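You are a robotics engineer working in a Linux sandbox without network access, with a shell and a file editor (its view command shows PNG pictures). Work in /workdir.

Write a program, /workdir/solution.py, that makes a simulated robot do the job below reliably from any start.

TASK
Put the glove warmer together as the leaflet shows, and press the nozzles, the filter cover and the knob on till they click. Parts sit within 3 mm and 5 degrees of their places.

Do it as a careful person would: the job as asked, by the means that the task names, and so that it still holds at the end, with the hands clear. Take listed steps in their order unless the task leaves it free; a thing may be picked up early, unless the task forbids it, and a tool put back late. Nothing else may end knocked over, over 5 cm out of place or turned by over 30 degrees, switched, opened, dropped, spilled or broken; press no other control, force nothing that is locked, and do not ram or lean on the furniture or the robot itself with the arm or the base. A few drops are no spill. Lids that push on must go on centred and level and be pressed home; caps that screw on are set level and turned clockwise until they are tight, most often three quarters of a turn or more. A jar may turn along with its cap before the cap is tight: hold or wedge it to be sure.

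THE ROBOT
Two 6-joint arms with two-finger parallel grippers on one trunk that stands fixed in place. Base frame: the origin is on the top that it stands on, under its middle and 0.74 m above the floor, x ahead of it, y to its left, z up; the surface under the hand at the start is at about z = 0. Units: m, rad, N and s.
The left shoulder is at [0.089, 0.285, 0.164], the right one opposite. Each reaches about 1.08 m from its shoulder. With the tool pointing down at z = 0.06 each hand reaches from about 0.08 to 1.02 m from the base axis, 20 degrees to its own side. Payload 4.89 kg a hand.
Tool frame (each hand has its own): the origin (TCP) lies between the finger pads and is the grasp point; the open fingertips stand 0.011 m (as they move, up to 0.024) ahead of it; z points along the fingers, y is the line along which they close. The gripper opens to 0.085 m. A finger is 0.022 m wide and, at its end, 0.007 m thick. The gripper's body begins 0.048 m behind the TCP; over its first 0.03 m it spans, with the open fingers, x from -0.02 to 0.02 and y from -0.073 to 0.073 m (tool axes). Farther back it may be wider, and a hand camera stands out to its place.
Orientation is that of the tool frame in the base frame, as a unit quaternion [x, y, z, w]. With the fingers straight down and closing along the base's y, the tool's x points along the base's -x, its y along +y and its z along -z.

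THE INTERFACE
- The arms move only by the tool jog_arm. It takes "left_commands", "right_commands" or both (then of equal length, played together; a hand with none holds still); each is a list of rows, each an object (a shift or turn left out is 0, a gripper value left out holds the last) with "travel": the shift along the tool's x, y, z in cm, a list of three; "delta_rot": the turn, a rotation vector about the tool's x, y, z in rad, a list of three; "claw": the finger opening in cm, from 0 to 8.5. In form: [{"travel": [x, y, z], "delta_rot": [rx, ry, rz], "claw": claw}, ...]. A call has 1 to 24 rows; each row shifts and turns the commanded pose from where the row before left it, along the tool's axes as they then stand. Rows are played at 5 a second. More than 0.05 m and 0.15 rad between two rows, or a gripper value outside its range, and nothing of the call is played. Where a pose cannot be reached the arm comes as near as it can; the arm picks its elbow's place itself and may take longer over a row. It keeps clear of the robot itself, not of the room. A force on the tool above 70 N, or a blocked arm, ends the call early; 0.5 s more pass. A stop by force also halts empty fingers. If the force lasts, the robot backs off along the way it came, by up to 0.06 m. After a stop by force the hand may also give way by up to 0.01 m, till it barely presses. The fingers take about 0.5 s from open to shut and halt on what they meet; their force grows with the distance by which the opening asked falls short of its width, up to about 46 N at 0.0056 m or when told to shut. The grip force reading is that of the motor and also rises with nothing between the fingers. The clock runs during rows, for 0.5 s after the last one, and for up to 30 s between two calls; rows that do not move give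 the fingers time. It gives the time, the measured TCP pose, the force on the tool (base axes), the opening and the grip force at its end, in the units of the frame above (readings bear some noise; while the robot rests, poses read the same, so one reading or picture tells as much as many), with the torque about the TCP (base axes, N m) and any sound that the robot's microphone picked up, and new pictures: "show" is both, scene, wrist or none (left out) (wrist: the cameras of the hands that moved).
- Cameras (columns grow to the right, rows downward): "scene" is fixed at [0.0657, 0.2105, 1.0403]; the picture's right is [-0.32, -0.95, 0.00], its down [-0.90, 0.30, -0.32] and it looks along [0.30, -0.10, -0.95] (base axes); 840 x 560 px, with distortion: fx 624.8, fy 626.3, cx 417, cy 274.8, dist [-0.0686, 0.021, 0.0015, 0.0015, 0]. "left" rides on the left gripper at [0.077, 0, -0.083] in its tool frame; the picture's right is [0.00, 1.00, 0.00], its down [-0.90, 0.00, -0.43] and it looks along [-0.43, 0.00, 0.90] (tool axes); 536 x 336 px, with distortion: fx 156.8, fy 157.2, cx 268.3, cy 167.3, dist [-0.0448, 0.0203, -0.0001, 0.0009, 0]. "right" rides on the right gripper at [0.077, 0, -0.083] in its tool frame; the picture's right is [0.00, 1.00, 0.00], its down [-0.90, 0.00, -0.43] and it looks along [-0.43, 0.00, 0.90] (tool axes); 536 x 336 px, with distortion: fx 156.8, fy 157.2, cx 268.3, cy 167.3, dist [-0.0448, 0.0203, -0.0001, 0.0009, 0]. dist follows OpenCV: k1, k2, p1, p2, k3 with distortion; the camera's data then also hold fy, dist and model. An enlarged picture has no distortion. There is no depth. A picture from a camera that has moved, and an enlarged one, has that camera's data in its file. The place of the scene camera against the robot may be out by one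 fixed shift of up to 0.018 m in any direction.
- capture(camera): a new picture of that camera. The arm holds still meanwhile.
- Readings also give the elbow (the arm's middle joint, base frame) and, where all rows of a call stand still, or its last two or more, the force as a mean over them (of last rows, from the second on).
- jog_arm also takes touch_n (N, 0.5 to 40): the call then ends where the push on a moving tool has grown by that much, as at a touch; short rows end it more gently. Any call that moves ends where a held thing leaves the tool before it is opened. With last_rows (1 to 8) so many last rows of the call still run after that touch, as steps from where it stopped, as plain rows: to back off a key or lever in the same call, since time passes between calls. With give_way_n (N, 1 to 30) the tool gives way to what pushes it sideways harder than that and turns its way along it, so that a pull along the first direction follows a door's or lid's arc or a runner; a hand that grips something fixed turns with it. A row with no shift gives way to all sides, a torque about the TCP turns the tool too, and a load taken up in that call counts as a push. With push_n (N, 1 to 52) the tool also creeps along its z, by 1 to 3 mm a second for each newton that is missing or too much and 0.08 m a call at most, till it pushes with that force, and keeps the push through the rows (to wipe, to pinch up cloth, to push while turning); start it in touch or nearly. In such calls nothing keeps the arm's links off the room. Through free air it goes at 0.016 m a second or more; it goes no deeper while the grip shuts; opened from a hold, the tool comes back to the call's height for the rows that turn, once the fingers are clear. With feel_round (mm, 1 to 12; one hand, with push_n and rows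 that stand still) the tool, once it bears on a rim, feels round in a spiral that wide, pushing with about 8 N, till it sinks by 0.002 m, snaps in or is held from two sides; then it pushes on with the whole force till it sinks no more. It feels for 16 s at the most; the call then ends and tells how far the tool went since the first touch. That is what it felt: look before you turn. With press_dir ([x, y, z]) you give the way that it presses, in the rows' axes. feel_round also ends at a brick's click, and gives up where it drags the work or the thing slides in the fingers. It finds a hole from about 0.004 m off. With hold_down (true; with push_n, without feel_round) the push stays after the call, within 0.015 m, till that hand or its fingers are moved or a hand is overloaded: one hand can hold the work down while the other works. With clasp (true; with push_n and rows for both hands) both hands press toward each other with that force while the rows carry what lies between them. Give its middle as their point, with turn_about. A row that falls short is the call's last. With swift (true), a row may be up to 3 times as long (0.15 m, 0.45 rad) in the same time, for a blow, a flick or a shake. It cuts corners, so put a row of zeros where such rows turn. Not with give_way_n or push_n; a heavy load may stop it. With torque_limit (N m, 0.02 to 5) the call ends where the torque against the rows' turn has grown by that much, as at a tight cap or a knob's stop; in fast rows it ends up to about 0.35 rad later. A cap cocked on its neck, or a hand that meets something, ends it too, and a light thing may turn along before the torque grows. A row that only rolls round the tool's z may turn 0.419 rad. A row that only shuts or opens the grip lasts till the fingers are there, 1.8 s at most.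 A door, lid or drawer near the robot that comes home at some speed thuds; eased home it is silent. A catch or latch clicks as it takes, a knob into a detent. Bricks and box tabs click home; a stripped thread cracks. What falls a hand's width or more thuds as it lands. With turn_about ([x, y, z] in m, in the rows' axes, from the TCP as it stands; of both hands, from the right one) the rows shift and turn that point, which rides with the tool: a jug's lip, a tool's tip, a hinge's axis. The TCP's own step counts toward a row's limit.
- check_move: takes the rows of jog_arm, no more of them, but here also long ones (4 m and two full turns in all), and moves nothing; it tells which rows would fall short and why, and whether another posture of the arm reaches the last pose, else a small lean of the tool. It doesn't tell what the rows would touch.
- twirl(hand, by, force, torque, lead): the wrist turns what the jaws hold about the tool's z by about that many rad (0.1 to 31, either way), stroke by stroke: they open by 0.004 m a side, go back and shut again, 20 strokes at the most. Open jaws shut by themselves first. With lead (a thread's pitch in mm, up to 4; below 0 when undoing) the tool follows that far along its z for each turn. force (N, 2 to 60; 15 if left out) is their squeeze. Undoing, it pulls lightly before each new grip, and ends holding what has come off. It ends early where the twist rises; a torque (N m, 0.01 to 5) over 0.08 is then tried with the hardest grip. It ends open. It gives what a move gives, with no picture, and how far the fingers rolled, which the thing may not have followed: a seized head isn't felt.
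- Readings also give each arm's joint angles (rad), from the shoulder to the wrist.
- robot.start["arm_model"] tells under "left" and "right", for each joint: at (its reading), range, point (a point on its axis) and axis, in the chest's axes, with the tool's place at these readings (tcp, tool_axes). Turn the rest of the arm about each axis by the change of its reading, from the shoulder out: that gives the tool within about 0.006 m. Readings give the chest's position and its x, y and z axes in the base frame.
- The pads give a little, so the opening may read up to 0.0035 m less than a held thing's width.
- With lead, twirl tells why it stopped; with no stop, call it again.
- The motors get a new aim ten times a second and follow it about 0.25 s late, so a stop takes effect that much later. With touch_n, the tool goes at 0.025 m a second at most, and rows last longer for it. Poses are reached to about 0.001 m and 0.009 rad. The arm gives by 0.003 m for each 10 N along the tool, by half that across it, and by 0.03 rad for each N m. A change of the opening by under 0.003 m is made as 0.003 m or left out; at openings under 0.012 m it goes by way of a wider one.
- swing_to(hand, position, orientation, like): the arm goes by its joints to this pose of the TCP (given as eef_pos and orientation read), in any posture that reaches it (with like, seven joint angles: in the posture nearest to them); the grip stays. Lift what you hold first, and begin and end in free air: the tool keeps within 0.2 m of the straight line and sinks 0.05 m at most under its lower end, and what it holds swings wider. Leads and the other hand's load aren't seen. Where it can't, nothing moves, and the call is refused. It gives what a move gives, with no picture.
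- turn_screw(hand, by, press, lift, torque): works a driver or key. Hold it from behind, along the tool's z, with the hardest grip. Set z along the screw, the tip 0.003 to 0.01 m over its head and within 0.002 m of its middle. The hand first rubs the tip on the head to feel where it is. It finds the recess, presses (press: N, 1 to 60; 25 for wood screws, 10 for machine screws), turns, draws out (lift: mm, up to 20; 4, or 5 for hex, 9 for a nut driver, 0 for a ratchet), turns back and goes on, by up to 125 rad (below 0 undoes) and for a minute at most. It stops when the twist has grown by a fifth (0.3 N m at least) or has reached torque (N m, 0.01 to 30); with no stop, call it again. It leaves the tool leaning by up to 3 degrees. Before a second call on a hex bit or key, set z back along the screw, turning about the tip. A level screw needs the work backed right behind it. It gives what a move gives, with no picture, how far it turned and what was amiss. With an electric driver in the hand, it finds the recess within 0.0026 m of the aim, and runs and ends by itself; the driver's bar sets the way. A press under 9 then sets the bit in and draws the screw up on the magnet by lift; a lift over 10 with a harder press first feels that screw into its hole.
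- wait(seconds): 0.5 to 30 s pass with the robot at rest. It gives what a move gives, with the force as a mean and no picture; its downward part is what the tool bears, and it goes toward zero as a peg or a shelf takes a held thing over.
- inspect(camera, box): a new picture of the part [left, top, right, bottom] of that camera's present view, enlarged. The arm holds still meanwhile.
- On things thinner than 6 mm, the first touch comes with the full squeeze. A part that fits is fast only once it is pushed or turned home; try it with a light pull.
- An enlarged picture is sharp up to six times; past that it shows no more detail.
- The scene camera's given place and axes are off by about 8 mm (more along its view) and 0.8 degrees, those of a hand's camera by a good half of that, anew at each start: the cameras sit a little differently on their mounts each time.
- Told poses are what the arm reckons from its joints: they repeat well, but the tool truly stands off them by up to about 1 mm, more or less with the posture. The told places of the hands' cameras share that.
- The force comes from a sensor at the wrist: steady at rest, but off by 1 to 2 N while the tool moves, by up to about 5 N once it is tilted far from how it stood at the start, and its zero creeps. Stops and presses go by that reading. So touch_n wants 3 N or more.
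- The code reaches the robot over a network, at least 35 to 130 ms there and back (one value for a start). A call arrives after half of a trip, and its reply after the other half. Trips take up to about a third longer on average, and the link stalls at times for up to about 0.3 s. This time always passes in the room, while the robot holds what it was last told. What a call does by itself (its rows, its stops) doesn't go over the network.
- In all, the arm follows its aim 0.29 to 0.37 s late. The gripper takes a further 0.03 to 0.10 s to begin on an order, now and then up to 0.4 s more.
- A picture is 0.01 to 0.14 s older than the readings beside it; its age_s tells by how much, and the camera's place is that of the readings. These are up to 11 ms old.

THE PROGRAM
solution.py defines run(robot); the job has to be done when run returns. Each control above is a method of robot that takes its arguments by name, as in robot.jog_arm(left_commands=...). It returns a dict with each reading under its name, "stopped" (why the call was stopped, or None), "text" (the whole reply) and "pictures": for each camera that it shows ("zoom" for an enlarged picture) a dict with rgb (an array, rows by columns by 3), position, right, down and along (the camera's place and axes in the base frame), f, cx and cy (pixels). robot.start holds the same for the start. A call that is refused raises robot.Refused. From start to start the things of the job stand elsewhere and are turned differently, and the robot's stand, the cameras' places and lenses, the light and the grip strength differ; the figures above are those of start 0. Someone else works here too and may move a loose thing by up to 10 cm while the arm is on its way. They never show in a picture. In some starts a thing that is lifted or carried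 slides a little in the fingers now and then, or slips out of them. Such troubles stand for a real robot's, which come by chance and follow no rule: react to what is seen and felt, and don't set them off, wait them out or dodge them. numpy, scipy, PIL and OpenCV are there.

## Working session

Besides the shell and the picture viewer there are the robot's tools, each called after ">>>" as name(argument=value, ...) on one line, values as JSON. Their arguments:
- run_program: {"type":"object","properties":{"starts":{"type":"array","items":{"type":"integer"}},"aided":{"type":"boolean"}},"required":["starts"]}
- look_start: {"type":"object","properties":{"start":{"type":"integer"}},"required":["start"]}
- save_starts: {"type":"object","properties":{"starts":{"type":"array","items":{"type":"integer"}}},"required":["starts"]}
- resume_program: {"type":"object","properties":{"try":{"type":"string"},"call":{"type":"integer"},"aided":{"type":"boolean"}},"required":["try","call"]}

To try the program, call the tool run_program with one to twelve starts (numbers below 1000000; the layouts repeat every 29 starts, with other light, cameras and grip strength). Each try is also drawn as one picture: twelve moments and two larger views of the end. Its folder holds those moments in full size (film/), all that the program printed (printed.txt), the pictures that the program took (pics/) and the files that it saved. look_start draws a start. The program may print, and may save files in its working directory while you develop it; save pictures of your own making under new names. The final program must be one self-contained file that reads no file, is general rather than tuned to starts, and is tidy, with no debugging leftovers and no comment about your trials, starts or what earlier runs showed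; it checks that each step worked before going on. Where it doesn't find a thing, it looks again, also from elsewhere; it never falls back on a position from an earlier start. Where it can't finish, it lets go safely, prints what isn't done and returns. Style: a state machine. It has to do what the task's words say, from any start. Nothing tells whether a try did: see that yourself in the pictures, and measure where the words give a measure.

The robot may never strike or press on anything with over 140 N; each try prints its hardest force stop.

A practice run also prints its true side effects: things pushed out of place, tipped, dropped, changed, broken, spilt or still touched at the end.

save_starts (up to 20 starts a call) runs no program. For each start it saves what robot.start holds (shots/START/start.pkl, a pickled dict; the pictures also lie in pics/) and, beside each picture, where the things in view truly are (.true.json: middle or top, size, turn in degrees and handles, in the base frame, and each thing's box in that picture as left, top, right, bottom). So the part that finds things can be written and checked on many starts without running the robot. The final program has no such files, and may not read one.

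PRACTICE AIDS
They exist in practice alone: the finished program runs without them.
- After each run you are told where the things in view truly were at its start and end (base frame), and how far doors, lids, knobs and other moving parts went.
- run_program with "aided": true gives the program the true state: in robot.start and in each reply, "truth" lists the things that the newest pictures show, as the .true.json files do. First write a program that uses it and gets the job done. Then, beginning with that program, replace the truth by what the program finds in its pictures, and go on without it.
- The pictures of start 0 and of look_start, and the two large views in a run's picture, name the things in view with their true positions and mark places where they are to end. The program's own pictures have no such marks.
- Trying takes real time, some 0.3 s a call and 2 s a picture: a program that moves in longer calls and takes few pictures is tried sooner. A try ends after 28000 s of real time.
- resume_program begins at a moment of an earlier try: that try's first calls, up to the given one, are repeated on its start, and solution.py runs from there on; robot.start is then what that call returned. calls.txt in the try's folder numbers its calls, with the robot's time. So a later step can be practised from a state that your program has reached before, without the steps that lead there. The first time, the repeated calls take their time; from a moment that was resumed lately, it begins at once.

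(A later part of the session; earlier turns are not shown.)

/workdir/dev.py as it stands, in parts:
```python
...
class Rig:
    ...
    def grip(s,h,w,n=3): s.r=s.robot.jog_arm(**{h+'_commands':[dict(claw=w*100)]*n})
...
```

View /workdir/w/a.png

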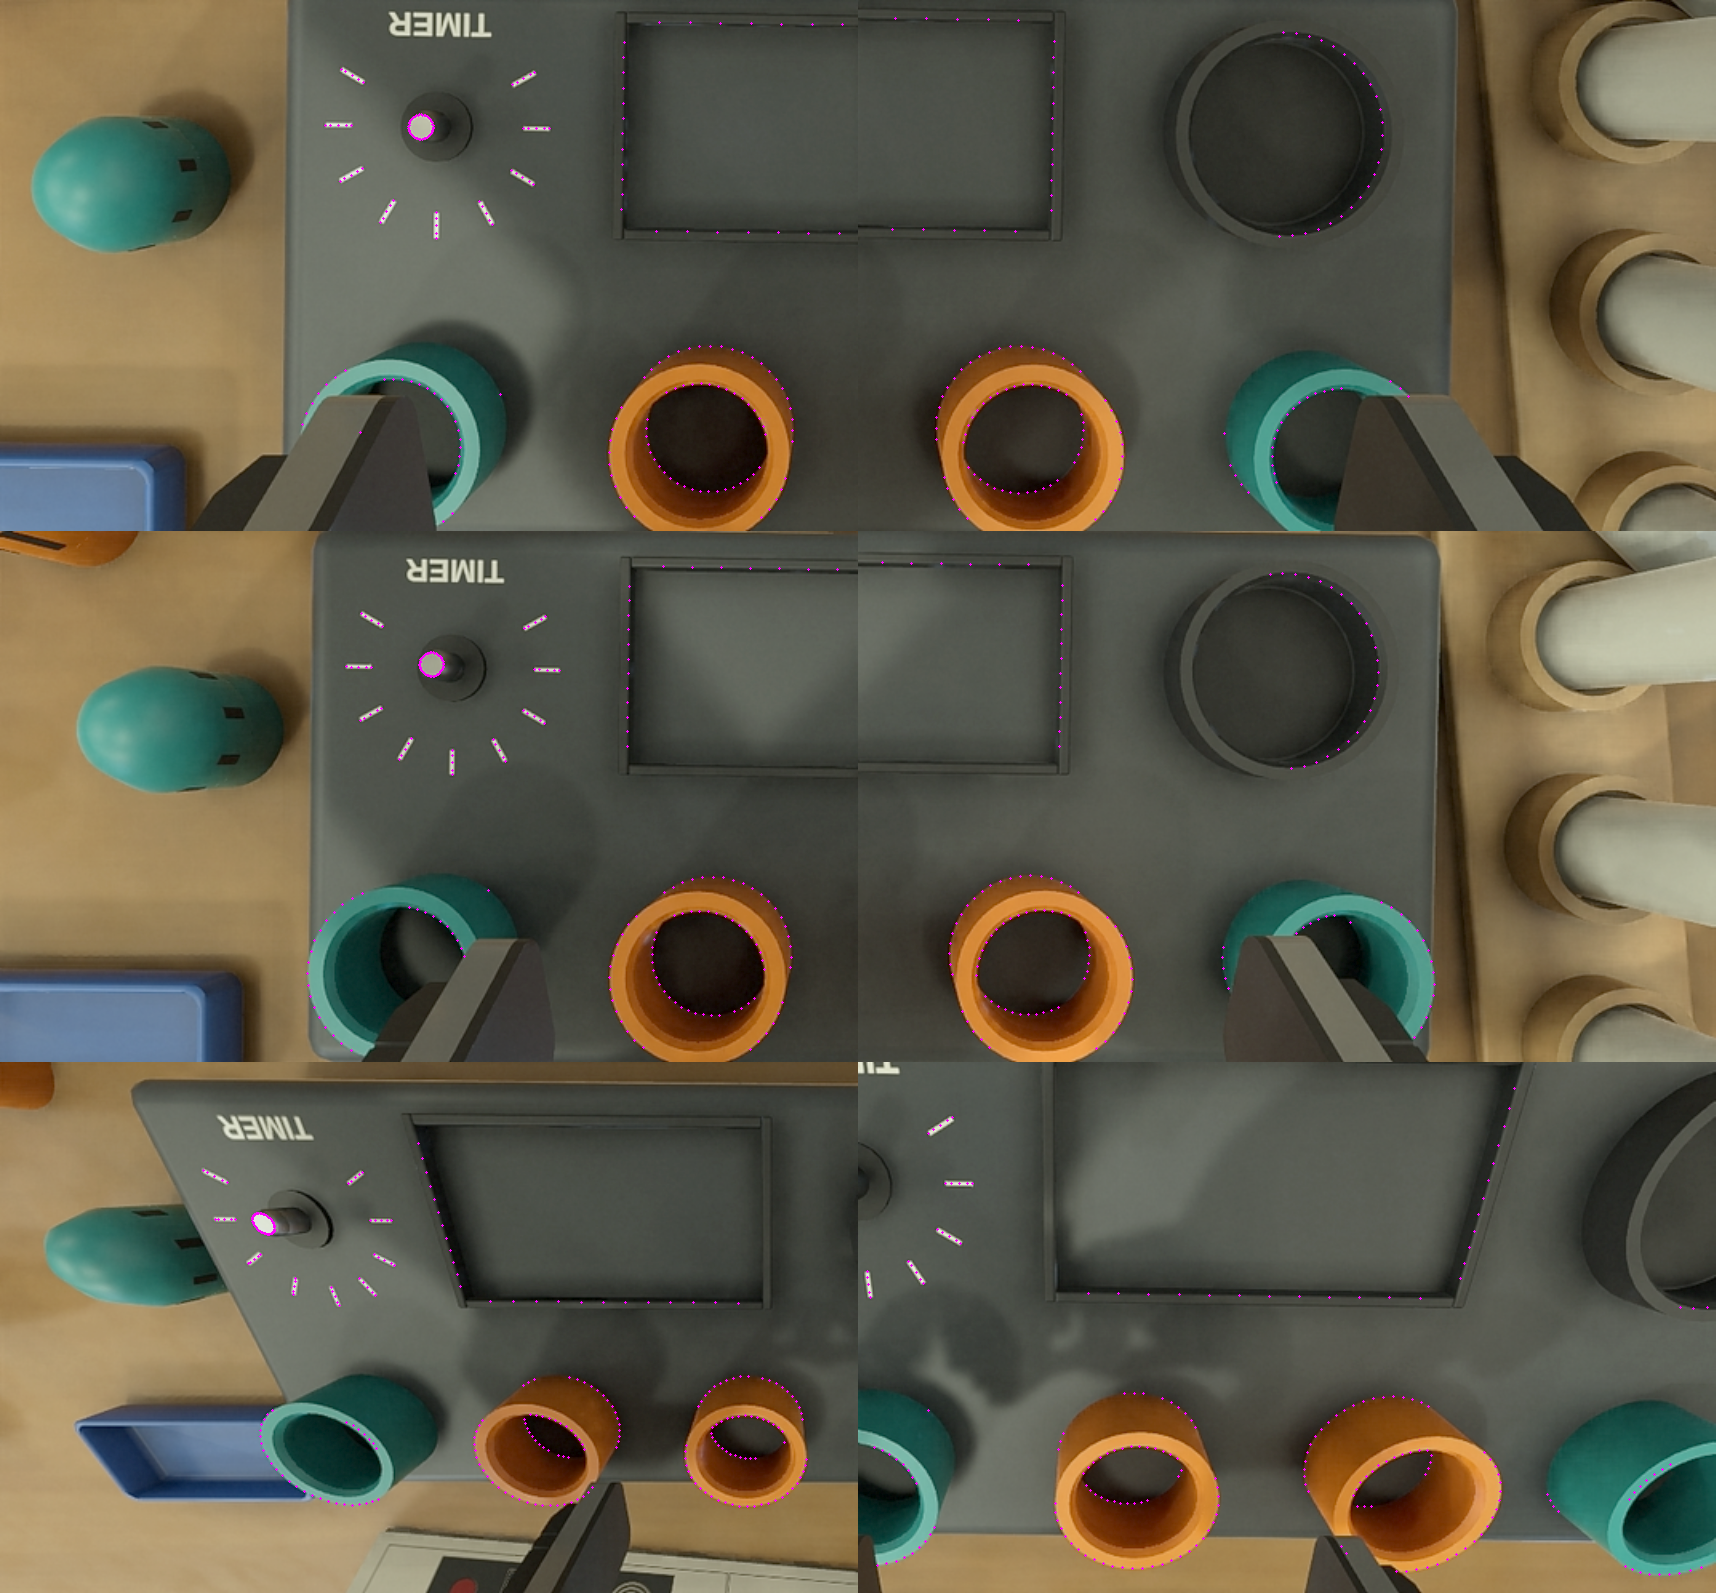

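```bash
mkdir -p /workdir/src; cd /workdir; cat > src/p1_model.py <<'E'
"""Assembles the glove warmer in the leaflet's order, guided by the hand cameras and the wrist force."""
from collections import namedtuple
from dataclasses import dataclass, field
from enum import Enum, auto

import cv2
import numpy as np
from scipy.ndimage import gaussian_filter1d
from scipy.spatial.transform import Rotation

# ---------------------------------------------------------------------------------------------
# Geometry
# ---------------------------------------------------------------------------------------------
EX, EY, EZ = np.eye(3)


def vec(*values):
    return np.array(values, float)


def norm(v):
    return np.linalg.norm(v, axis=-1)


def unit(v):
    return v / np.maximum(norm(v), 1e-12)[..., None]


def turn(rotvec):
    return Rotation.from_rotvec(rotvec).as_matrix()


def rotvec_of(matrix):
    return Rotation.from_matrix(matrix).as_rotvec()


def heading_of(v):
    return np.arctan2(v[1], v[0])


def wrap(angle):
    return (angle + np.pi) % (2 * np.pi) - np.pi


def pose(position=(0, 0, 0), rotation=np.eye(3)):
    matrix = np.eye(4)
    matrix[:3, :3], matrix[:3, 3] = rotation, position
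    return matrix


def flat_pose(x, y, z=0.0, heading=0.0):
    return pose((x, y, z), turn(heading * EZ))


def inverse(frame):
    return pose(-frame[:3, :3].T @ frame[:3, 3], frame[:3, :3].T)


def shifted(frame, by):
    return pose(frame[:3, 3] + by, frame[:3, :3])


def apply(frame, points):
    return points @ frame[:3, :3].T + frame[:3, 3]


def tool_axes(heading, lean=0.0):
    """Tool pointing down with its camera toward `heading`, the fingers leaning that way by `lean`."""
    side = vec(np.cos(heading), np.sin(heading), 0)
    x, z = np.cos(lean) * side + np.sin(lean) * EZ, np.sin(lean) * side - np.cos(lean) * EZ
    return np.column_stack([x, np.cross(z, x), z])


def circle(count):
    angles = np.arange(count) * 2 * np.pi / count
    return np.column_stack([np.cos(angles), np.sin(angles), np.zeros(count)])


# ---------------------------------------------------------------------------------------------
# The product: sizes in m. A part's frame lies in the middle of its foot, with z along its axis.
# The base's frame lies under its middle, with x along the row of sockets toward the timer.
# ---------------------------------------------------------------------------------------------
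BASE_HALF = (0.150, 0.076)
DECK = 0.055
SOCKETS = [(x, 0.041) for x in (-0.111, -0.037, 0.037, 0.111)]
SOCKET_COLOURS = ("teal", "orange", "orange", "teal")
SOCKET_OUTER, SOCKET_INNER, SOCKET_TOP, SOCKET_CHAMFER = 0.0215, 0.0164, 0.079, 0.002
WELL, WELL_INNER, WELL_OUTER, WELL_TOP = (-0.0987, -0.036), 0.025, 0.028, 0.067
SHAFT, SHAFT_RADIUS, SHAFT_TOP = (0.108, -0.036), 0.003, 0.068
FRAME, FRAME_HALF, FRAME_TOP = (0.008, -0.037), (0.054, 0.029), 0.060
TRAY_HALF = (0.050, 0.025)

# reach: how far above the part's foot the lowest corner of a fingertip lies in the usual grip.
Kind = namedtuple("Kind", "name colour radius height reach")
FILTER = Kind("air filter", "yellow", 0.023, 0.028, 0.015)
COVER = Kind("filter cover", "white", 0.028, 0.020, 0.004)
KNOB = Kind("timer knob", "red", 0.016, 0.020, 0.004)
TRAY = Kind("drip tray", "blue", 0.025, 0.020, 0.008)
LONG_TUBE = Kind("long tube", "white", 0.015, 0.154, 0.112)
SHORT_TUBE = Kind("short tube", "white", 0.015, 0.099, 0.057)
ORANGE_NOZZLE = Kind("orange nozzle", "orange", 0.019, 0.060, 0.010)
TEAL_NOZZLE = Kind("teal nozzle", "teal", 0.019, 0.048, 0.006)
TUBES = (LONG_TUBE, SHORT_TUBE)
NOZZLES = (ORANGE_NOZZLE, TEAL_NOZZLE)
NECK = 0.012

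# seat: the part's foot when it is home; mouth: the height of its foot where it begins to enter.
Step = namedtuple("Step", "kind spot seat mouth clicks")
STEPS = (
    Step(FILTER, WELL, DECK, WELL_TOP, False),
    Step(COVER, WELL, WELL_TOP, DECK + FILTER.height, True),
    Step(KNOB, SHAFT, DECK + 0.002, SHAFT_TOP, True),
    Step(TRAY, FRAME, DECK, FRAME_TOP, False),
    *(Step(LONG_TUBE, SOCKETS[i], DECK, SOCKET_TOP, False) for i in (2, 1)),
    *(Step(SHORT_TUBE, SOCKETS[i], DECK, SOCKET_TOP, False) for i in (3, 0)),
    *(Step(ORANGE_NOZZLE, SOCKETS[i], DECK + LONG_TUBE.height - NECK, DECK + LONG_TUBE.height, True)
      for i in (1, 2)),
    *(Step(TEAL_NOZZLE, SOCKETS[i], DECK + SHORT_TUBE.height - NECK, DECK + SHORT_TUBE.height, True)
      for i in (0, 3)),
)

LEAFLET_HALF_WIDTH, LEAFLET_DEPTH, LEAFLET_HEIGHT, LEAFLET_LEAN = 0.21, 0.193, 0.265, np.radians(28)

# ---------------------------------------------------------------------------------------------
# The robot. The right arm is the mirror image of the left one.
# ---------------------------------------------------------------------------------------------
HANDS = ("left", "right")
OTHER = {"left": "right", "right": "left"}
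MIRROR = {"left": vec(1, 1, 1), "right": vec(1, -1, 1)}
SHOULDER = vec(0.06, 0.42, 0.164)
UPPER_ARM, FOREARM, WRIST_OFFSET, WRIST_LINK, HAND_LENGTH = 0.425, 0.392, 0.134, 0.1, 0.242
JOINT_LOW = vec(-2.9, -0.85, 0.25, -1.1, 0.35, -3.0)
JOINT_HIGH = vec(2.9, 1.9, 2.66, 4.7, 2.79, 3.0)
FULL_OPENING = 0.085
CAMERA_IN_TOOL = pose((0.0771, 0, -0.0832), vec((0, -0.9034, -0.4288), (1, 0, 0), (0, -0.4288, 0.9034)))


def forward(hand, joints):
    """Tool poses and the arm's key points for joint angles of shape (n, 6)."""
    q = np.atleast_2d(joints).T[..., None]
    out = np.cos(q[0]) * EX - np.sin(q[0]) * EY
    across = np.cross(EZ, out)

    def link(angle):
        return np.sin(angle) * out + np.cos(angle) * EZ

    pitch = q[1] + q[2] - q[3] + np.pi / 2
    elbow = SHOULDER + UPPER_ARM * link(q[1])
    wrist = elbow + FOREARM * link(q[1] + q[2])
    centre = wrist - WRIST_OFFSET * across + WRIST_LINK * link(pitch)
    z = np.sin(q[4]) * link(pitch + np.pi / 2) - np.cos(q[4]) * across
    x = np.sin(q[5]) * np.cross(z, link(pitch)) - np.cos(q[5]) * link(pitch)
    m = MIRROR[hand]
    tools = np.tile(np.eye(4), (len(z), 1, 1))
    tools[:, :3] = np.stack([x * m, np.cross(z * m, x * m), z * m, (centre + HAND_LENGTH * z) * m], -1)
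    return tools, (across * m, elbow * m, wrist * m, centre * m)


def backward(hand, tools):
    """Joint angles (n, 6) for tool poses, and which of them lie within the joints' ranges."""
    tools = np.asarray(tools).reshape(-1, 4, 4)
    x, z, tcp = (tools[:, :3, column] * MIRROR[hand] for column in (0, 2, 3))
    centre = tcp - HAND_LENGTH * z - SHOULDER
    radius = norm(centre[:, :2])
    swing = np.arctan2(centre[:, 1], centre[:, 0]) + np.arcsin(np.minimum(WRIST_OFFSET / radius, 1))
    out = np.cos(swing)[:, None] * EX + np.sin(swing)[:, None] * EY
    pitch = np.arctan2((z * out).sum(1), z[:, 2]) % (2 * np.pi) - np.pi / 2
    link = np.sin(pitch)[:, None] * out + np.cos(pitch)[:, None] * EZ
    wrist = centre - WRIST_LINK * link
    far, high = (wrist * out).sum(1), wrist[:, 2]
    bend = (far ** 2 + high ** 2 - UPPER_ARM ** 2 - FOREARM ** 2) / (2 * UPPER_ARM * FOREARM)
    elbow = np.arccos(np.clip(bend, -1, 1))
    lift = np.arctan2(far, high) - np.arctan2(FOREARM * np.sin(elbow), UPPER_ARM + FOREARM * np.cos(elbow))
    joints = np.column_stack([
        -swing, lift, elbow, lift + elbow + np.pi / 2 - pitch,
        np.arccos(np.clip(-(z * np.cross(EZ, out)).sum(1), -1, 1)),
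        np.arctan2((x * np.cross(z, link)).sum(1), -(x * link).sum(1))])
    return joints, (radius > WRIST_OFFSET + 0.02) & ((joints > JOINT_LOW) & (joints < JOINT_HIGH)).all(1)


def fingertip(opening):
    """How far the fingertips stand ahead of the TCP."""
    return np.sqrt(0.0575 ** 2 - (opening / 2 - 0.0055) ** 2) - 0.033


PAD_BALLS = 12


def hand_balls(opening):
    """Balls (x, y, z, radius) that fill the hand, in the tool frame; those of the pads come first."""
    half, tip = opening / 2, fingertip(opening)
    balls = [(x * wide, side * (half + radius), tip - back, radius)
             for wide, back, radius in ((0.0075, 0.0035, 0.0035), (0.004, 0.015, 0.0075), (0.004, 0.029, 0.0075))
             for x in (-1, 1) for side in (-1, 1)]
    for side in (-1, 1):
        balls += [(0, side * (half + 0.016), tip - 0.049, 0.016), (0, side * 0.018, -0.069, 0.021),
                  (0, side * (0.043 + 0.15 * opening), -0.058, 0.018),
                  (0, side * (0.040 + 0.15 * opening), -0.078, 0.016)]
    balls += [(0, 0, z, 0.040) for z in (-0.118, -0.15, -0.18, -0.21)]
    balls += [(-0.044, 0, -0.092, 0.017), (-0.044, 0, -0.11, 0.017), (0.081, 0, -0.094, 0.024)]
    return np.array(balls)


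def part_balls(kind):
    """Balls that fill a part, in its own frame."""
    if kind is TRAY:
        return np.array([(x, y, 0.01, 0.012) for x in np.linspace(-0.04, 0.04, 5) for y in (-0.015, 0.015)])
    if kind.height < 2 * kind.radius:
        r = kind.height / 2
        return np.array([(x, y, r, r) for x, y, _ in circle(8) * (kind.radius - r)])
    count = int(kind.height / kind.radius) + 1
    return np.array([(0, 0, z, kind.radius) for z in np.linspace(kind.radius, kind.height - kind.radius, count)])


def arm_rods(hand, joints):
    """The arm's links as rods (start, end, radius), from the foot to the wrist."""
    tools, (across, elbow, wrist, centre) = forward(hand, joints)
    shoulder = np.broadcast_to(SHOULDER * MIRROR[hand], across.shape)
    z = tools[:, :3, 2]
    return tools, [
        (shoulder - 0.12 * EZ, shoulder + 0.02 * EZ, 0.068),
        (shoulder - 0.038 * across, shoulder - 0.158 * across, 0.061),
        (shoulder - 0.138 * across, elbow - 0.138 * across, 0.05),
        (elbow - 0.01 * across, elbow - 0.15 * across, 0.058),
        (elbow - 0.007 * across, wrist - 0.007 * across, 0.042),
        (wrist + 0.013 * across, wrist - WRIST_OFFSET * across, 0.042),
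        (wrist - WRIST_OFFSET * across, centre, 0.042),
        (centre - 0.025 * z, centre + 0.03 * z, 0.042)]
E
cat > src/p2_plan.py <<'E'


# ---------------------------------------------------------------------------------------------
# What stands in the room, and how much room an arm has in it
# ---------------------------------------------------------------------------------------------
# A box with the half sizes `half` about `frame`, or a cylinder along its z if `round`.
Solid = namedtuple("Solid", "frame half round margin")
Grip = namedtuple("Grip", "opening load", defaults=(None,))  # load: balls of a held part, tool frame
MAST = Solid(flat_pose(-0.015, 0, 0.5), vec(0.035, 0.035, 0.5), True, 0.03)
MAST_FOOT = Solid(flat_pose(-0.015, 0, 0.05), vec(0.06, 0.06, 0.05), True, 0.015)
SELF_MARGIN, ARMS_MARGIN = 0.032, 0.04


@dataclass(eq=False)
class Part:
    kind: Kind
    frame: np.ndarray
    step: Step = None  # the step whose place it has taken

    @property
    def foot(self):
        return self.frame[:3, 3]

    @property
    def axis(self):
        return self.frame[:3, 2]

    @property
    def middle(self):
        return self.foot + self.axis * self.kind.height / 2

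    @property
    def upright(self):
        return self.axis[2] > 0.9

    def solid(self):
        half = TRAY_HALF if self.kind is TRAY else (self.kind.radius, self.kind.radius)
        return Solid(pose(self.middle, self.frame[:3, :3]), vec(*half, self.kind.height / 2),
                     self.kind is not TRAY, 0.003)


def block(frame, spot, half, bottom, top, is_round=False, margin=0.001):
    return Solid(frame @ flat_pose(*spot, (bottom + top) / 2), vec(*half, (top - bottom) / 2), is_round, margin)


@dataclass
class World:
    base: np.ndarray = None
    leaflet: np.ndarray = None  # the middle of the sheet's lower edge, with y pointing behind the sheet
    holder: list = field(default_factory=list)  # the places of the tube holder's cups
    parts: list = field(default_factory=list)

    def place_of(self, step):
        return self.base @ flat_pose(*step.spot, step.seat)

    def move_base(self, base):
        """Puts the base, and the parts that sit on it, in a new place."""
        for part in self.parts:
            if part.step:
                part.frame = base @ inverse(self.base) @ part.frame
        self.base = base

    def solids(self, without=None):
        found = [MAST, MAST_FOOT] + [part.solid() for part in self.parts if part is not without]
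        found += [block(flat_pose(*cup), (0, 0), (0.036, 0.036), 0, 0.006) for cup in self.holder]
        found += [block(flat_pose(*cup), (0, 0), (0.023, 0.023), 0, 0.022, True) for cup in self.holder]
        if self.base is not None:
            found += [block(self.base, (0, 0), BASE_HALF, 0, DECK), block(self.base, FRAME, FRAME_HALF, 0, FRAME_TOP),
                      block(self.base, WELL, (WELL_OUTER,) * 2, 0, WELL_TOP, True),
                      block(self.base, SHAFT, (SHAFT_RADIUS,) * 2, 0, SHAFT_TOP, True)]
            found += [block(self.base, spot, (SOCKET_OUTER,) * 2, 0, SOCKET_TOP, True) for spot in SOCKETS]
        if self.leaflet is not None:
            sheet = self.leaflet @ pose(rotation=turn(-LEAFLET_LEAN * EX))
            found.append(block(sheet, (0, 0.08), (LEAFLET_HALF_WIDTH, 0.08), 0,
                               LEAFLET_HEIGHT / np.cos(LEAFLET_LEAN), margin=0.006))
        return found


def distance_to_solid(solid, points):
    local = np.abs((points - solid.frame[:3, 3]) @ solid.frame[:3, :3])
    if solid.round:
        beyond = np.stack([norm(local[..., :2]), local[..., 2]], -1) - solid.half[1:]
    else:
        beyond = local - solid.half
    return norm(np.maximum(beyond, 0)) + np.minimum(beyond.max(-1), 0) - solid.margin


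def distance_to_rod(rod, points):
    start, end, radius = rod
    along, offset = (end - start)[:, None], points - start[:, None]
    share = np.clip((offset * along).sum(-1) / (along ** 2).sum(-1), 0, 1)
    return norm(offset - share[..., None] * along) - radius


def placed_balls(tools, balls):
    return balls[:, :3] @ tools[:, :3, :3].transpose(0, 2, 1) + tools[:, None, :3, 3], balls[:, 3]


def rod_balls(rods):
    counts = [int(norm(end[0] - start[0]) / (0.6 * radius)) + 2 for start, end, radius in rods]
    centres = [np.linspace(start, end, n, axis=1) for (start, end, _), n in zip(rods, counts)]
    return np.concatenate(centres, 1), np.repeat([rod[2] for rod in rods], counts)


class Space:
    """The room as one arm finds it, with the other arm at rest."""

    def __init__(self, hand, solids, other_joints=None):
        self.hand, self.solids, self.other_rods = hand, solids, []
        if other_joints is not None:
            tools, self.other_rods = arm_rods(OTHER[hand], other_joints)
            tcp, z = tools[:, :3, 3], tools[:, :3, 2]
            self.other_rods.append((tcp - 0.04 * z, tcp - 0.12 * z, 0.09))

    def clearance(self, joints, grip, touched=None):
        """The least free distance at each posture. Only the pads may be near the solid `touched`."""
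        tools, rods = arm_rods(self.hand, joints)
        balls = hand_balls(grip.opening)
        hand, hand_radii = placed_balls(tools, balls if grip.load is None else np.vstack([balls, grip.load]))
        links, link_radii = rod_balls(rods[1:])
        wrist, wrist_radii = rod_balls(rods[6:])
        points, radii = np.concatenate([hand, links], 1), np.r_[hand_radii, link_radii]
        fingers_only = np.r_[np.zeros(PAD_BALLS), np.full(len(radii) - PAD_BALLS, 0.003)]
        free = points[..., 2] - 0.001
        for solid in self.solids:
            free = np.minimum(free, distance_to_solid(solid, points))
        for rod in self.other_rods:
            free = np.minimum(free, distance_to_rod(rod, points) - ARMS_MARGIN)
        free = (free - radii - fingers_only).min(1)
        for rod in rods[:3] + rods[4:5]:
            free = np.minimum(free, (distance_to_rod(rod, hand) - hand_radii).min(1) - SELF_MARGIN)
        free = np.minimum(free, (distance_to_rod(rods[2], wrist) - wrist_radii).min(1) - SELF_MARGIN)
        if touched is not None:
            body = slice(PAD_BALLS, len(balls))
            free = np.minimum(free, (distance_to_solid(touched, hand[:, body]) - hand_radii[body]).min(1) + 0.003)
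        return free

    def room_at(self, tools, grip, touched=None):
        """Joint angles and clearance for tool poses; the clearance is -1 where they are out of reach."""
        joints, valid = backward(self.hand, tools)
        free = np.full(len(joints), -1.0)
        if valid.any():
            free[valid] = self.clearance(joints[valid], grip, touched)
        return joints, free

    def route(self, start, goal, grip, wanted=0.015):
        """The postures that lead from `start` to `goal` by the lowest clear way, or None."""
        ends = np.array([start, goal])
        tools = forward(self.hand, ends)[0]
        at_ends = self.clearance(ends, grip)
        best, best_slack = None, -0.012
        for corners in self._detours(ends, tools):
            way = interpolate(self.hand, corners, 0.012, 0.06)
            run = np.r_[0, np.cumsum(np.abs(np.diff(way, axis=0)).max(1))]
            needed = np.minimum(wanted, np.minimum(at_ends[0] + 0.03 * run, at_ends[1] + 0.03 * (run[-1] - run)))
            free = self.clearance(way, grip)
            slack = (free - needed).min()
            if slack > -0.001:
                return corners
            if slack > best_slack and free.min() > min(0.001, at_ends.min() - 0.001):
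                best, best_slack = corners, slack
        return best

    def _detours(self, ends, tools):
        yield ends
        level = tools[:, 2, 3].max()
        aside = unit((tools[:, :3, 3] - SHOULDER * MIRROR[self.hand]) * vec(1, 1, 0))
        for outward in (0, 0.05, 0.1):
            for rise in (0, 0.02, 0.04, 0.07, 0.1, 0.14, 0.18, 0.23, 0.3):
                above = [shifted(tool, (level + rise - tool[2, 3]) * EZ + outward * away)
                         for tool, away in zip(tools, aside)]
                joints, valid = backward(self.hand, above)
                if valid.all():
                    yield np.array([ends[0], *joints, ends[1]])
        rng = np.random.default_rng(0)
        for _ in range(120):
            middle = np.clip(ends.mean(0) + rng.normal(size=6) * 0.3 - vec(0, 0, 0.4, 0.4, 0, 0), JOINT_LOW, JOINT_HIGH)
            joints, valid = backward(self.hand, [shifted(tool, rng.uniform(0, 0.15) * EZ) for tool in tools])
            yield np.array([ends[0], *joints[:1][valid[:1]], middle, *joints[1:][valid[1:]], ends[1]])


def interpolate(hand, corners, stride, twist):
    """Postures along straight lines in joint space, no more than about `stride` m and `twist` rad apart."""
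    way = [corners[:1]]
    for start, end in zip(corners[:-1], corners[1:]):
        tools = forward(hand, np.linspace(start, end, 9))[0]
        length = 8 * norm(np.diff(tools[:, :3, 3], axis=0)).max()
        angle = 8 * norm(rotvec_of(tools[:-1, :3, :3].transpose(0, 2, 1) @ tools[1:, :3, :3])).max()
        count = max(length / stride, angle / twist, np.abs(end - start).max() / (1.5 * twist))
        if count > 1e-3:
            way.append(np.linspace(start, end, int(count) + 2)[1:])
    return np.concatenate(way)
E
cat > src/p3_motion.py <<'E'


# ---------------------------------------------------------------------------------------------
# Moving the arms
# ---------------------------------------------------------------------------------------------
class Trouble(Exception):
    """A step did not go as planned; the state machine decides what to try next."""


class Arms:
    """The robot's controls in terms of poses in the base frame."""

    def __init__(self, robot):
        self.robot, self.readings = robot, robot.start
        self.aim = {hand: self.tool(hand) for hand in HANDS}
        self.clicked = False

    def tool(self, hand):
        return pose(self.readings[f"{hand}_eef_pos"], Rotation.from_quat(self.readings[f"{hand}_orientation"]).as_matrix())

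    def joints(self, hand):
        return np.delete(self.readings[f"{hand}_joint angles"], 2)

    def opening(self, hand):
        return self.readings[f"{hand}_finger_gap"]

    def force(self, hand):
        return vec(*self.readings.get(f"{hand}_mean force", self.readings[f"{hand}_force"]))

    def note(self, reply):
        self.readings = reply
        self.clicked |= "click" in reply["text"].lower()
        return reply["stopped"]

    def rows_to(self, hand, tools):
        steps = [inverse(a) @ b for a, b in zip([self.aim[hand], *tools[:-1]], tools)]
        return [{"travel": (100 * step[:3, 3]).tolist(), "delta_rot": rotvec_of(step[:3, :3]).tolist()} for step in steps]

    def follow(self, hand, tools, opening=None, **options):
        """Plays one row for each pose; returns why the arm was stopped, or None."""
        for first in range(0, len(tools), 24):
            chunk = tools[first:first + 24]
            rows = self.rows_to(hand, chunk)
            if opening is not None:
                rows[0]["claw"] = 100 * opening
            stopped = self.note(self.robot.jog_arm(**{f"{hand}_commands": rows}, **options))
            miss = inverse(chunk[-1]) @ self.tool(hand)
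            arrived = norm(miss[:3, 3]) < 0.004 and norm(rotvec_of(miss[:3, :3])) < 0.03
            self.aim[hand] = chunk[-1] if arrived and not stopped else self.tool(hand)
            if stopped:
                return stopped
        return None

    def line(self, hand, goal, stride=0.03, rest=1, **options):
        """Moves the tool along a straight line, then rests for some rows."""
        start = self.aim[hand]
        shift, twist = goal[:3, 3] - start[:3, 3], rotvec_of(start[:3, :3].T @ goal[:3, :3])
        count = int(max(norm(shift) / stride, norm(twist) / 0.1)) + 1
        tools = [pose(start[:3, 3] + share * shift, start[:3, :3] @ turn(share * twist))
                 for share in np.arange(1, count + 1) / count]
        return self.follow(hand, tools + [goal] * rest, **options)

    def travel(self, hand, corners, opening=None):
        way = interpolate(hand, corners, 0.04, 0.135)
        tools = list(forward(hand, way)[0])
        return self.follow(hand, tools[1:] + tools[-1:], opening)

    def set_opening(self, hand, opening):
        return self.follow(hand, [self.aim[hand]] * 2, opening)

    def rest(self):
        self.note(self.robot.wait(seconds=0.5))
E
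cat > build.sh <<'E'
#!/bin/bash
cd /workdir; cat src/p[0-9]*.py > main.py
E
chmod +x build.sh; ./build.sh; cat > t1.py <<'E'
import json,pickle,time
from main import *
KINDS={('air filter',28):FILTER,('filter cover',20):COVER,('timer knob',20):KNOB,('drip tray',20):TRAY,('long tube',154):LONG_TUBE,('short tube',99):SHORT_TUBE,('nozzle',60):ORANGE_NOZZLE,('nozzle',48):TEAL_NOZZLE}
def world_of(things):
    w=World()
    for t in things:
        c=t['centre'];yaw=np.radians(t['yaw'])
        if t['name']=='warmer base': w.base=flat_pose(c[0],c[1],0,yaw)
        elif t['name']=='leaflet':
            if yaw<0: w.leaflet=flat_pose(c[0],c[1],0,yaw)@flat_pose(0,-.0965)
        else:
            k=KINDS.get((t['name'],round(t['size'][2]*1000)))
            if k: 
                w.parts.append(Part(k,flat_pose(c[0],c[1],t['foot_top_z'][0],yaw)))
                if k in TUBES: w.holder.append(tuple(c[:2]))
    return w
def start_things(s):
    th={}
    for c in ['scene','left','right']:
        for t in json.load(open(f'/workdir/shots/{s}/pics/000_{c}.true.json'))['things']:
            th[(t['name'],tuple(t['centre']))]=t
    return list(th.values())
def grasp(kind,heading,lean):
    tip=fingertip(2*kind.radius)
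    h=kind.reach+tip*np.cos(lean)+.011*abs(np.sin(lean))
    return pose((0,0,h),tool_axes(heading,lean))
if __name__=='__main__':
  park={h:backward(h,pose(vec(.7,.42,.42)*MIRROR[h],tool_axes(np.pi)))[0] for h in HANDS}
  print(park)
  H=np.radians(np.arange(0,360,10))
  for s in range(29):
    w=world_of(start_things(s))
    for name,part in [('filter',[p for p in w.parts if p.kind is FILTER]),('short',sorted([p for p in w.parts if p.kind is SHORT_TUBE],key=lambda p:p.foot[0]))]:
        if not part: continue
        part=part[0]
        if name=='short': w.parts=[p for p in w.parts if p.kind not in TUBES+(FILTER,COVER)]
        out=''
        for hand in HANDS:
            sp=Space(hand,w.solids(part),park[OTHER[hand]])
            out+=' '+hand
            for lean in (0,15,30,40,50,60):
                T=[part.frame@grasp(part.kind,h,np.radians(lean)) for h in H]
                g=Grip(2*part.kind.radius+.02)
                f=np.minimum(sp.room_at(T,g,part.solid())[1],sp.room_at([shifted(t,.04*EZ) for t in T],g)[1])
                out+=f' {max(-99,f.max()*1000):3.0f}@{np.degrees(H[f.argmax()]):3.0f}'
        print(s,name.ljust(6),out)
E
time python3 t1.py
```

```text
{'left': array([[-0.21093575,  0.35202088,  0.96329636,  1.31531724,  1.57079633,
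        -0.21093575]]), 'right': array([[-0.21093575,  0.35202088,  0.96329636,  1.31531724,  1.57079633,
        -0.21093575]])}
0 filter  left -99@  0 -99@  0 -99@  0  16@280  18@290  17@300 right -99@  0 -53@240 -21@250  -4@250  -5@250 -31@220
0 short   left -99@  0  13@230  13@250  14@250  15@240  17@240 right -95@  0 -41@230   3@280  14@240  15@230  17@250
1 filter  left -99@  0  19@250  19@280  19@280  18@260  14@310 right -99@  0 -24@190   7@220   4@230 -16@190 -41@200
1 short   left -99@  0  -2@230  13@190  14@240  15@280  17@260 right -99@  0 -48@240   2@230   6@220  15@260  17@230
2 filter  left -99@  0 -99@  0 -99@  0   7@300  13@310  12@310 right -74@  0 -43@260 -20@260 -23@210 -27@210 -33@210
2 short   left -99@  0 -40@280  13@230  14@220  15@240  17@240 right -99@  0 -62@240  -6@230   7@270  15@250  17@250
3 filter  left -99@  0 -99@  0  16@250  19@270  18@270   6@250 right -67@  0 -36@240 -13@230   3@230 -17@230 -41@190
3 short   left -99@  0 -11@240  13@230  14@270  15@270  17@240 right -99@  0 -50@230  -3@230  -1@230  15@270  17@260
4 filter  left -99@  0 -99@  0  19@280  19@280  18@270  17@300 right -99@  0 -43@210 -14@230   8@240 -16@240 -36@210
4 short   left -99@  0 -99@  0  13@210  14@270  15@260  17@280 right -99@  0 -60@240  -5@240   9@280  15@260  17@260
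5 filter  left -99@  0 -99@  0  -2@260  10@240  10@240   8@260 right -99@  0 -51@200 -18@220  -5@220 -14@220 -36@190
5 short   left -99@  0 -99@  0 -18@220  -3@230  -2@240  -1@240 right -99@  0 -89@230 -33@240 -17@260 -14@270 -15@270
6 short   left -99@  0 -99@  0   8@210  14@250  15@230  17@240 right -99@  0 -70@240 -13@230  -3@240  10@270   6@260
7 filter  left -99@  0 -99@  0  19@230  19@240  18@250  17@270 right -99@  0 -33@200   0@220   2@220 -20@180 -35@190
7 short   left -99@  0 -99@  0  13@220  14@250  15@220  17@250 right -99@  0 -59@230  -6@230  -4@230  13@270  13@260
8 filter  left -99@  0  19@250  19@210  19@260  18@250  17@260 right -99@  0 -33@160   6@200   2@200 -13@160 -35@180
8 short   left -99@  0  13@220  13@270  14@220  15@270  17@250 right -93@  0 -38@230   5@220  14@260  15@250  17@260
9 filter  left -99@  0 -99@  0  19@290  19@300  18@300  17@310 right -99@  0 -41@250 -17@260   6@270 -12@270 -33@240
9 short   left -99@  0 -99@  0  13@210  14@260  15@260  17@250 right -99@  0 -65@240  -9@230  -1@240  14@270  10@260
10 filter  left -99@  0 -99@  0  19@240  19@240  18@250  17@250 right -60@  0 -32@240  -4@240  13@240  -3@240 -37@200
10 short   left -99@  0  -9@220  13@220  14@210  15@230  17@250 right -99@  0 -51@230 -30@210 -29@210 -10@270   6@270
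11 filter  left -99@  0  19@310  19@290  19@260  18@280  17@290 right -99@  0  -6@190   8@200  -4@210 -19@140 -38@180
11 short   left -99@  0  13@250  13@290  14@240  15@270  17@270 right -72@  0 -17@230  13@220  14@240  15@250  17@250
12 filter  left -99@  0  19@270  19@290  19@250  18@300   9@320 right -99@  0   5@210  16@230  -3@230 -15@230 -21@230
12 short   left -99@  0 -25@250  13@240  14@250  15@270  17@270 right -99@  0 -55@240 -11@230 -10@230   8@280  13@270
13 short   left -99@  0 -99@  0  13@220  14@220  15@240  17@260 right -99@  0 -60@240 -31@230 -29@230 -11@290  -1@280
14 filter  left  18@330  19@320  19@280  19@300  18@340  17@340 right -99@  0   2@200  -4@240 -11@250 -15@250 -25@250
14 short   left -99@  0 -99@  0  13@230  14@250  15@250  17@240 right -99@  0 -60@240  -4@230  -1@230  15@270  14@260
15 filter  left -99@  0   3@240  19@230  19@240  18@250  11@270 right -99@  0 -99@  0   3@200   8@210 -22@210 -25@210
15 short   left -99@  0 -99@  0  -4@210   9@230   9@240  10@240 right -99@  0 -78@230 -22@240 -16@240  -3@270  -7@260
16 filter  left -99@  0   7@300  17@290  18@300  18@300   4@330 right -99@  0 -16@250   5@260 -15@260 -25@210 -35@240
16 short   left -99@  0 -99@  0   1@210  14@230  15@230  15@240 right -99@  0 -73@230 -18@240 -16@240  -0@270  -3@260
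17 filter  left -99@  0  19@240  19@250  19@260  18@280  17@270 right -99@  0 -35@160  -3@190  -5@200 -19@170 -40@170
17 short   left -99@  0  -0@240  13@240  14@230  15@230  17@290 right -99@  0 -52@230  -2@230  14@270  15@260  17@230
18 short   left -99@  0  13@240  13@290  14@240  15@280  17@230 right -81@  0 -26@240  11@230  14@210  15@240  17@260
19 filter  left -99@  0 -99@  0  16@280  19@290  18@300  17@290 right -99@  0 -35@260  -8@270   7@270  -6@280 -28@280
19 short   left -99@  0 -99@  0 -23@240  -7@250  -5@250  -5@250 right -99@  0 -88@  0 -36@240 -14@270 -15@270 -16@270
20 filter  left -99@  0 -99@  0 -99@  0  13@270  18@280  17@290 right -99@  0 -54@240 -29@240 -13@240 -10@240 -14@240
20 short   left -99@  0  13@260  13@300  14@230  15@240  17@300 right -68@  0 -12@240  13@210  14@260  15@230  17@260
21 filter  left -99@  0 -99@  0 -99@  0   8@240  11@250  13@250 right -99@  0 -53@220 -27@220 -10@220 -11@220 -24@220
21 short   left -99@  0 -99@  0  12@210  14@250  15@250  17@260 right -99@  0 -65@240 -11@240  -9@240   5@270   7@270
22 filter  left -99@  0 -99@  0  19@290  19@300  18@290  17@300 right -99@  0 -42@240 -11@260   3@260 -19@260 -39@230
22 short   left -99@  0 -99@  0  11@220  14@250  15@260  17@260 right -99@  0 -68@240 -11@240   2@250  13@270  12@270
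23 filter  left -99@  0  19@310  19@ 20  19@310  18@ 20  17@  0 right -99@  0   3@220 -12@240 -31@240 -20@250 -32@250
23 short   left -99@  0  13@200  13@310  14@260  15@260  17@270 right -63@  0 -11@250  13@270  14@230  15@260  17@250
24 filter  left -99@  0 -99@  0  19@280  19@300  18@300  13@320 right -99@  0 -45@220 -12@250   7@260 -18@220 -38@230
24 short   left -99@  0 -99@  0  13@220  14@270  15@220  17@270 right -99@  0 -65@240  -9@240   1@240  15@270  14@270
25 filter  left -99@  0 -99@  0   2@290  19@270  18@280  17@280 right -99@  0 -56@220 -25@240 -11@240 -13@220 -25@220
25 short   left -99@  0  11@220  13@260  14@250  15@290  17@270 right -95@  0 -39@230   4@220   7@220  15@250  17@250
26 filter  left -99@  0  11@320  19@300  19@280  18@310  17@330 right -99@  0 -36@220  -1@250  -0@250 -12@260 -39@230
26 short   left -99@  0 -19@260  13@230  14@290  15@260  17@280 right -99@  0 -58@240  -5@230   9@270  15@240  17@250
27 filter  left -99@  0 -99@  0 -99@  0   0@250   5@250   7@250 right -99@  0 -54@230 -22@240  -5@240  -9@240 -30@200
27 short   left -99@  0 -99@  0 -14@200  -0@210   2@220   3@220 right -99@  0 -87@230 -42@240 -40@230 -24@270 -24@260
28 filter  left -99@  0  -6@280  15@230  16@240  18@250  17@250 right -99@  0 -33@190   4@220  -1@220 -25@170 -33@220
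28 short   left -99@  0 -99@  0 -12@210   1@230   3@230   3@230 right -99@  0 -85@240 -30@240 -23@250 -12@270 -15@260
real	0m6.963s
user	0m6.992s
sys	0m0.080s
```

```bash
cd /workdir; cat > solution.py <<'E'
import sys,pickle
sys.path.insert(0,'/workdir')
from t1 import *
def run(robot):
    a=Arms(robot); rng=np.random.default_rng(1); out=[]
    a.set_opening('left',.05)
    for i in range(400):
        an=rng.uniform(-.8,.8); u=vec(np.cos(an),np.sin(an),0); z=rng.choice([.03,.08,.11,.14]); p0=vec(.06,.42,z)+.25*u
        S=tool_axes(np.pi+an+rng.uniform(-.6,1.6),rng.uniform(.45,1.1))
        way=[pose(p0*[1,1,0]+[0.1,0,.3],S)]+[pose(p0-.008*k*u,S) for k in range(23)]
        t=robot.check_move(left_commands=a.rows_to('left',way))['text']
        out.append(('left',[(w[:3,3],w[:3,:3]) for w in way],t))
    pickle.dump(out,open('chk.pkl','wb'))
E
cat > an1.py <<'E'
import pickle,re,collections,sys
from main import *
D=pickle.load(open(sys.argv[1],'rb')); op=float(sys.argv[2])
res=collections.defaultdict(list)
for h,way,t in D:
    m=re.search(r'fall short: row ([\d, ]+) \(row (\d+): ([^;]*); short by ([\d.]+)',t)
    if not m or h=='right': continue
    k=int(m[2])-1; why=m[3]
    if k<2 or 'body' not in why: continue
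    q,ok=backward(h,pose(*way[k]))
    if not ok[0]: res['lim'].append(0); continue
    tools,rods=arm_rods(h,q); P,r=placed_balls(tools,hand_balls(op)); W,wr=rod_balls(rods[6:])
    nm=['pad']*12+['foll','palm','coup','coup']*2+['body']*4+['box','box','cam']
    ds=[(d,nm[j],i) for i in (0,1,2,4) for j,d in enumerate((distance_to_rod(rods[i],P)-r)[0])]+[((distance_to_rod(rods[2],W)-wr).min(),'wrist',2)]
    d=min(ds); res[d[1:]].append(round(float(d[0])*1000))
for k,v in res.items(): print(k,len(v),np.percentile(v,[0,25,50,75,90,100]))
E
python3 an1.py runs/006_start4/chk.pkl .085
```

```text
lim 152 [0. 0. 0. 0. 0. 0.]
('pad', 1) 4 [13.   15.25 17.   18.5  19.4  20.  ]
('cam', 1) 12 [-8.    0.75  2.    7.25 11.9  13.  ]
('pad', 0) 2 [ 4.   5.5  7.   8.5  9.4 10. ]
('foll', 1) 5 [ 9.  16.  17.  19.  20.2 21. ]
('pad', 2) 1 [16. 16. 16. 16. 16. 16.]
('cam', 0) 1 [17. 17. 17. 17. 17. 17.]
```

>>> run_program(starts=[19], aided=true)

```text
start 19: the program ran to its end; ended at 19 s after 401 calls; force stops 0; side effects: none; picture: runs/008_start19/film.png
truly, at the start (base frame, m): warmer base middle [0.285, 0.141, 0.04], turned -89.0 degrees; short tube middle [0.174, 0.386, 0.056], turned -96.0 degrees; long tube middle [0.371, 0.366, 0.083], turned -96.0 degrees; long tube middle [0.306, 0.372, 0.083], turned -96.0 degrees; short tube middle [0.24, 0.379, 0.056], turned -96.0 degrees; air filter middle [0.235, 0.494, 0.014], turned -122.0 degrees; drip tray middle [0.399, -0.084, 0.01], turned -89.0 degrees; nozzle middle [0.255, -0.09, 0.03], turned -75.0 degrees; nozzle middle [0.32, -0.122, 0.03], turned -94.0 degrees; nozzle middle [0.323, -0.061, 0.024], turned -94.0 degrees; filter cover middle [0.395, 0.495, 0.01], turned -103.0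 degrees; timer knob middle [0.278, -0.206, 0.01], turned -72.0 degrees; leaflet middle [0.595, 0.073, 0.133], turned -93.0 degrees; leaflet middle [0.851, 0.15, 0.133], turned 90.0 degrees
truly, at the end (base frame, m): warmer base middle [0.285, 0.141, 0.04], turned -89.0 degrees; short tube middle [0.174, 0.386, 0.056], turned -96.0 degrees; long tube middle [0.371, 0.366, 0.083], turned -96.0 degrees; long tube middle [0.306, 0.372, 0.083], turned -96.0 degrees; short tube middle [0.24, 0.379, 0.056], turned -96.0 degrees; air filter middle [0.235, 0.494, 0.014], turned -122.0 degrees; drip tray middle [0.399, -0.084, 0.01], turned -89.0 degrees; nozzle middle [0.255, -0.09, 0.03], turned -75.0 degrees; nozzle middle [0.32, -0.122, 0.03], turned -94.0 degrees; nozzle middle [0.323, -0.061, 0.024], turned -94.0 degrees; filter cover middle [0.395, 0.495, 0.01], turned -103.0 degrees; timer knob middle [0.278, -0.206, 0.01], turned -72.0 degrees; leaflet middle [0.595, 0.073, 0.133], turned -93.0 degrees; leaflet middle [0.851, 0.15, 0.133], turned 90.0 degrees
```

```bash
cd /workdir; python3 an1.py runs/008_start19/chk.pkl .05
```

```text
('pad', 0) 105 [-3.  11.  19.  25.  27.6 34. ]
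('pad', 1) 119 [-3. 14. 20. 23. 25. 27.]
lim 52 [0. 0. 0. 0. 0. 0.]
('foll', 1) 17 [ 2. 13. 19. 22. 23. 24.]
('cam', 1) 94 [-5.  4.  7. 10. 17. 24.]
('cam', 0) 8 [13.  17.5 19.  20.  20.6 22. ]
('coup', 1) 5 [ 7.  13.  16.  16.  17.8 19. ]
```

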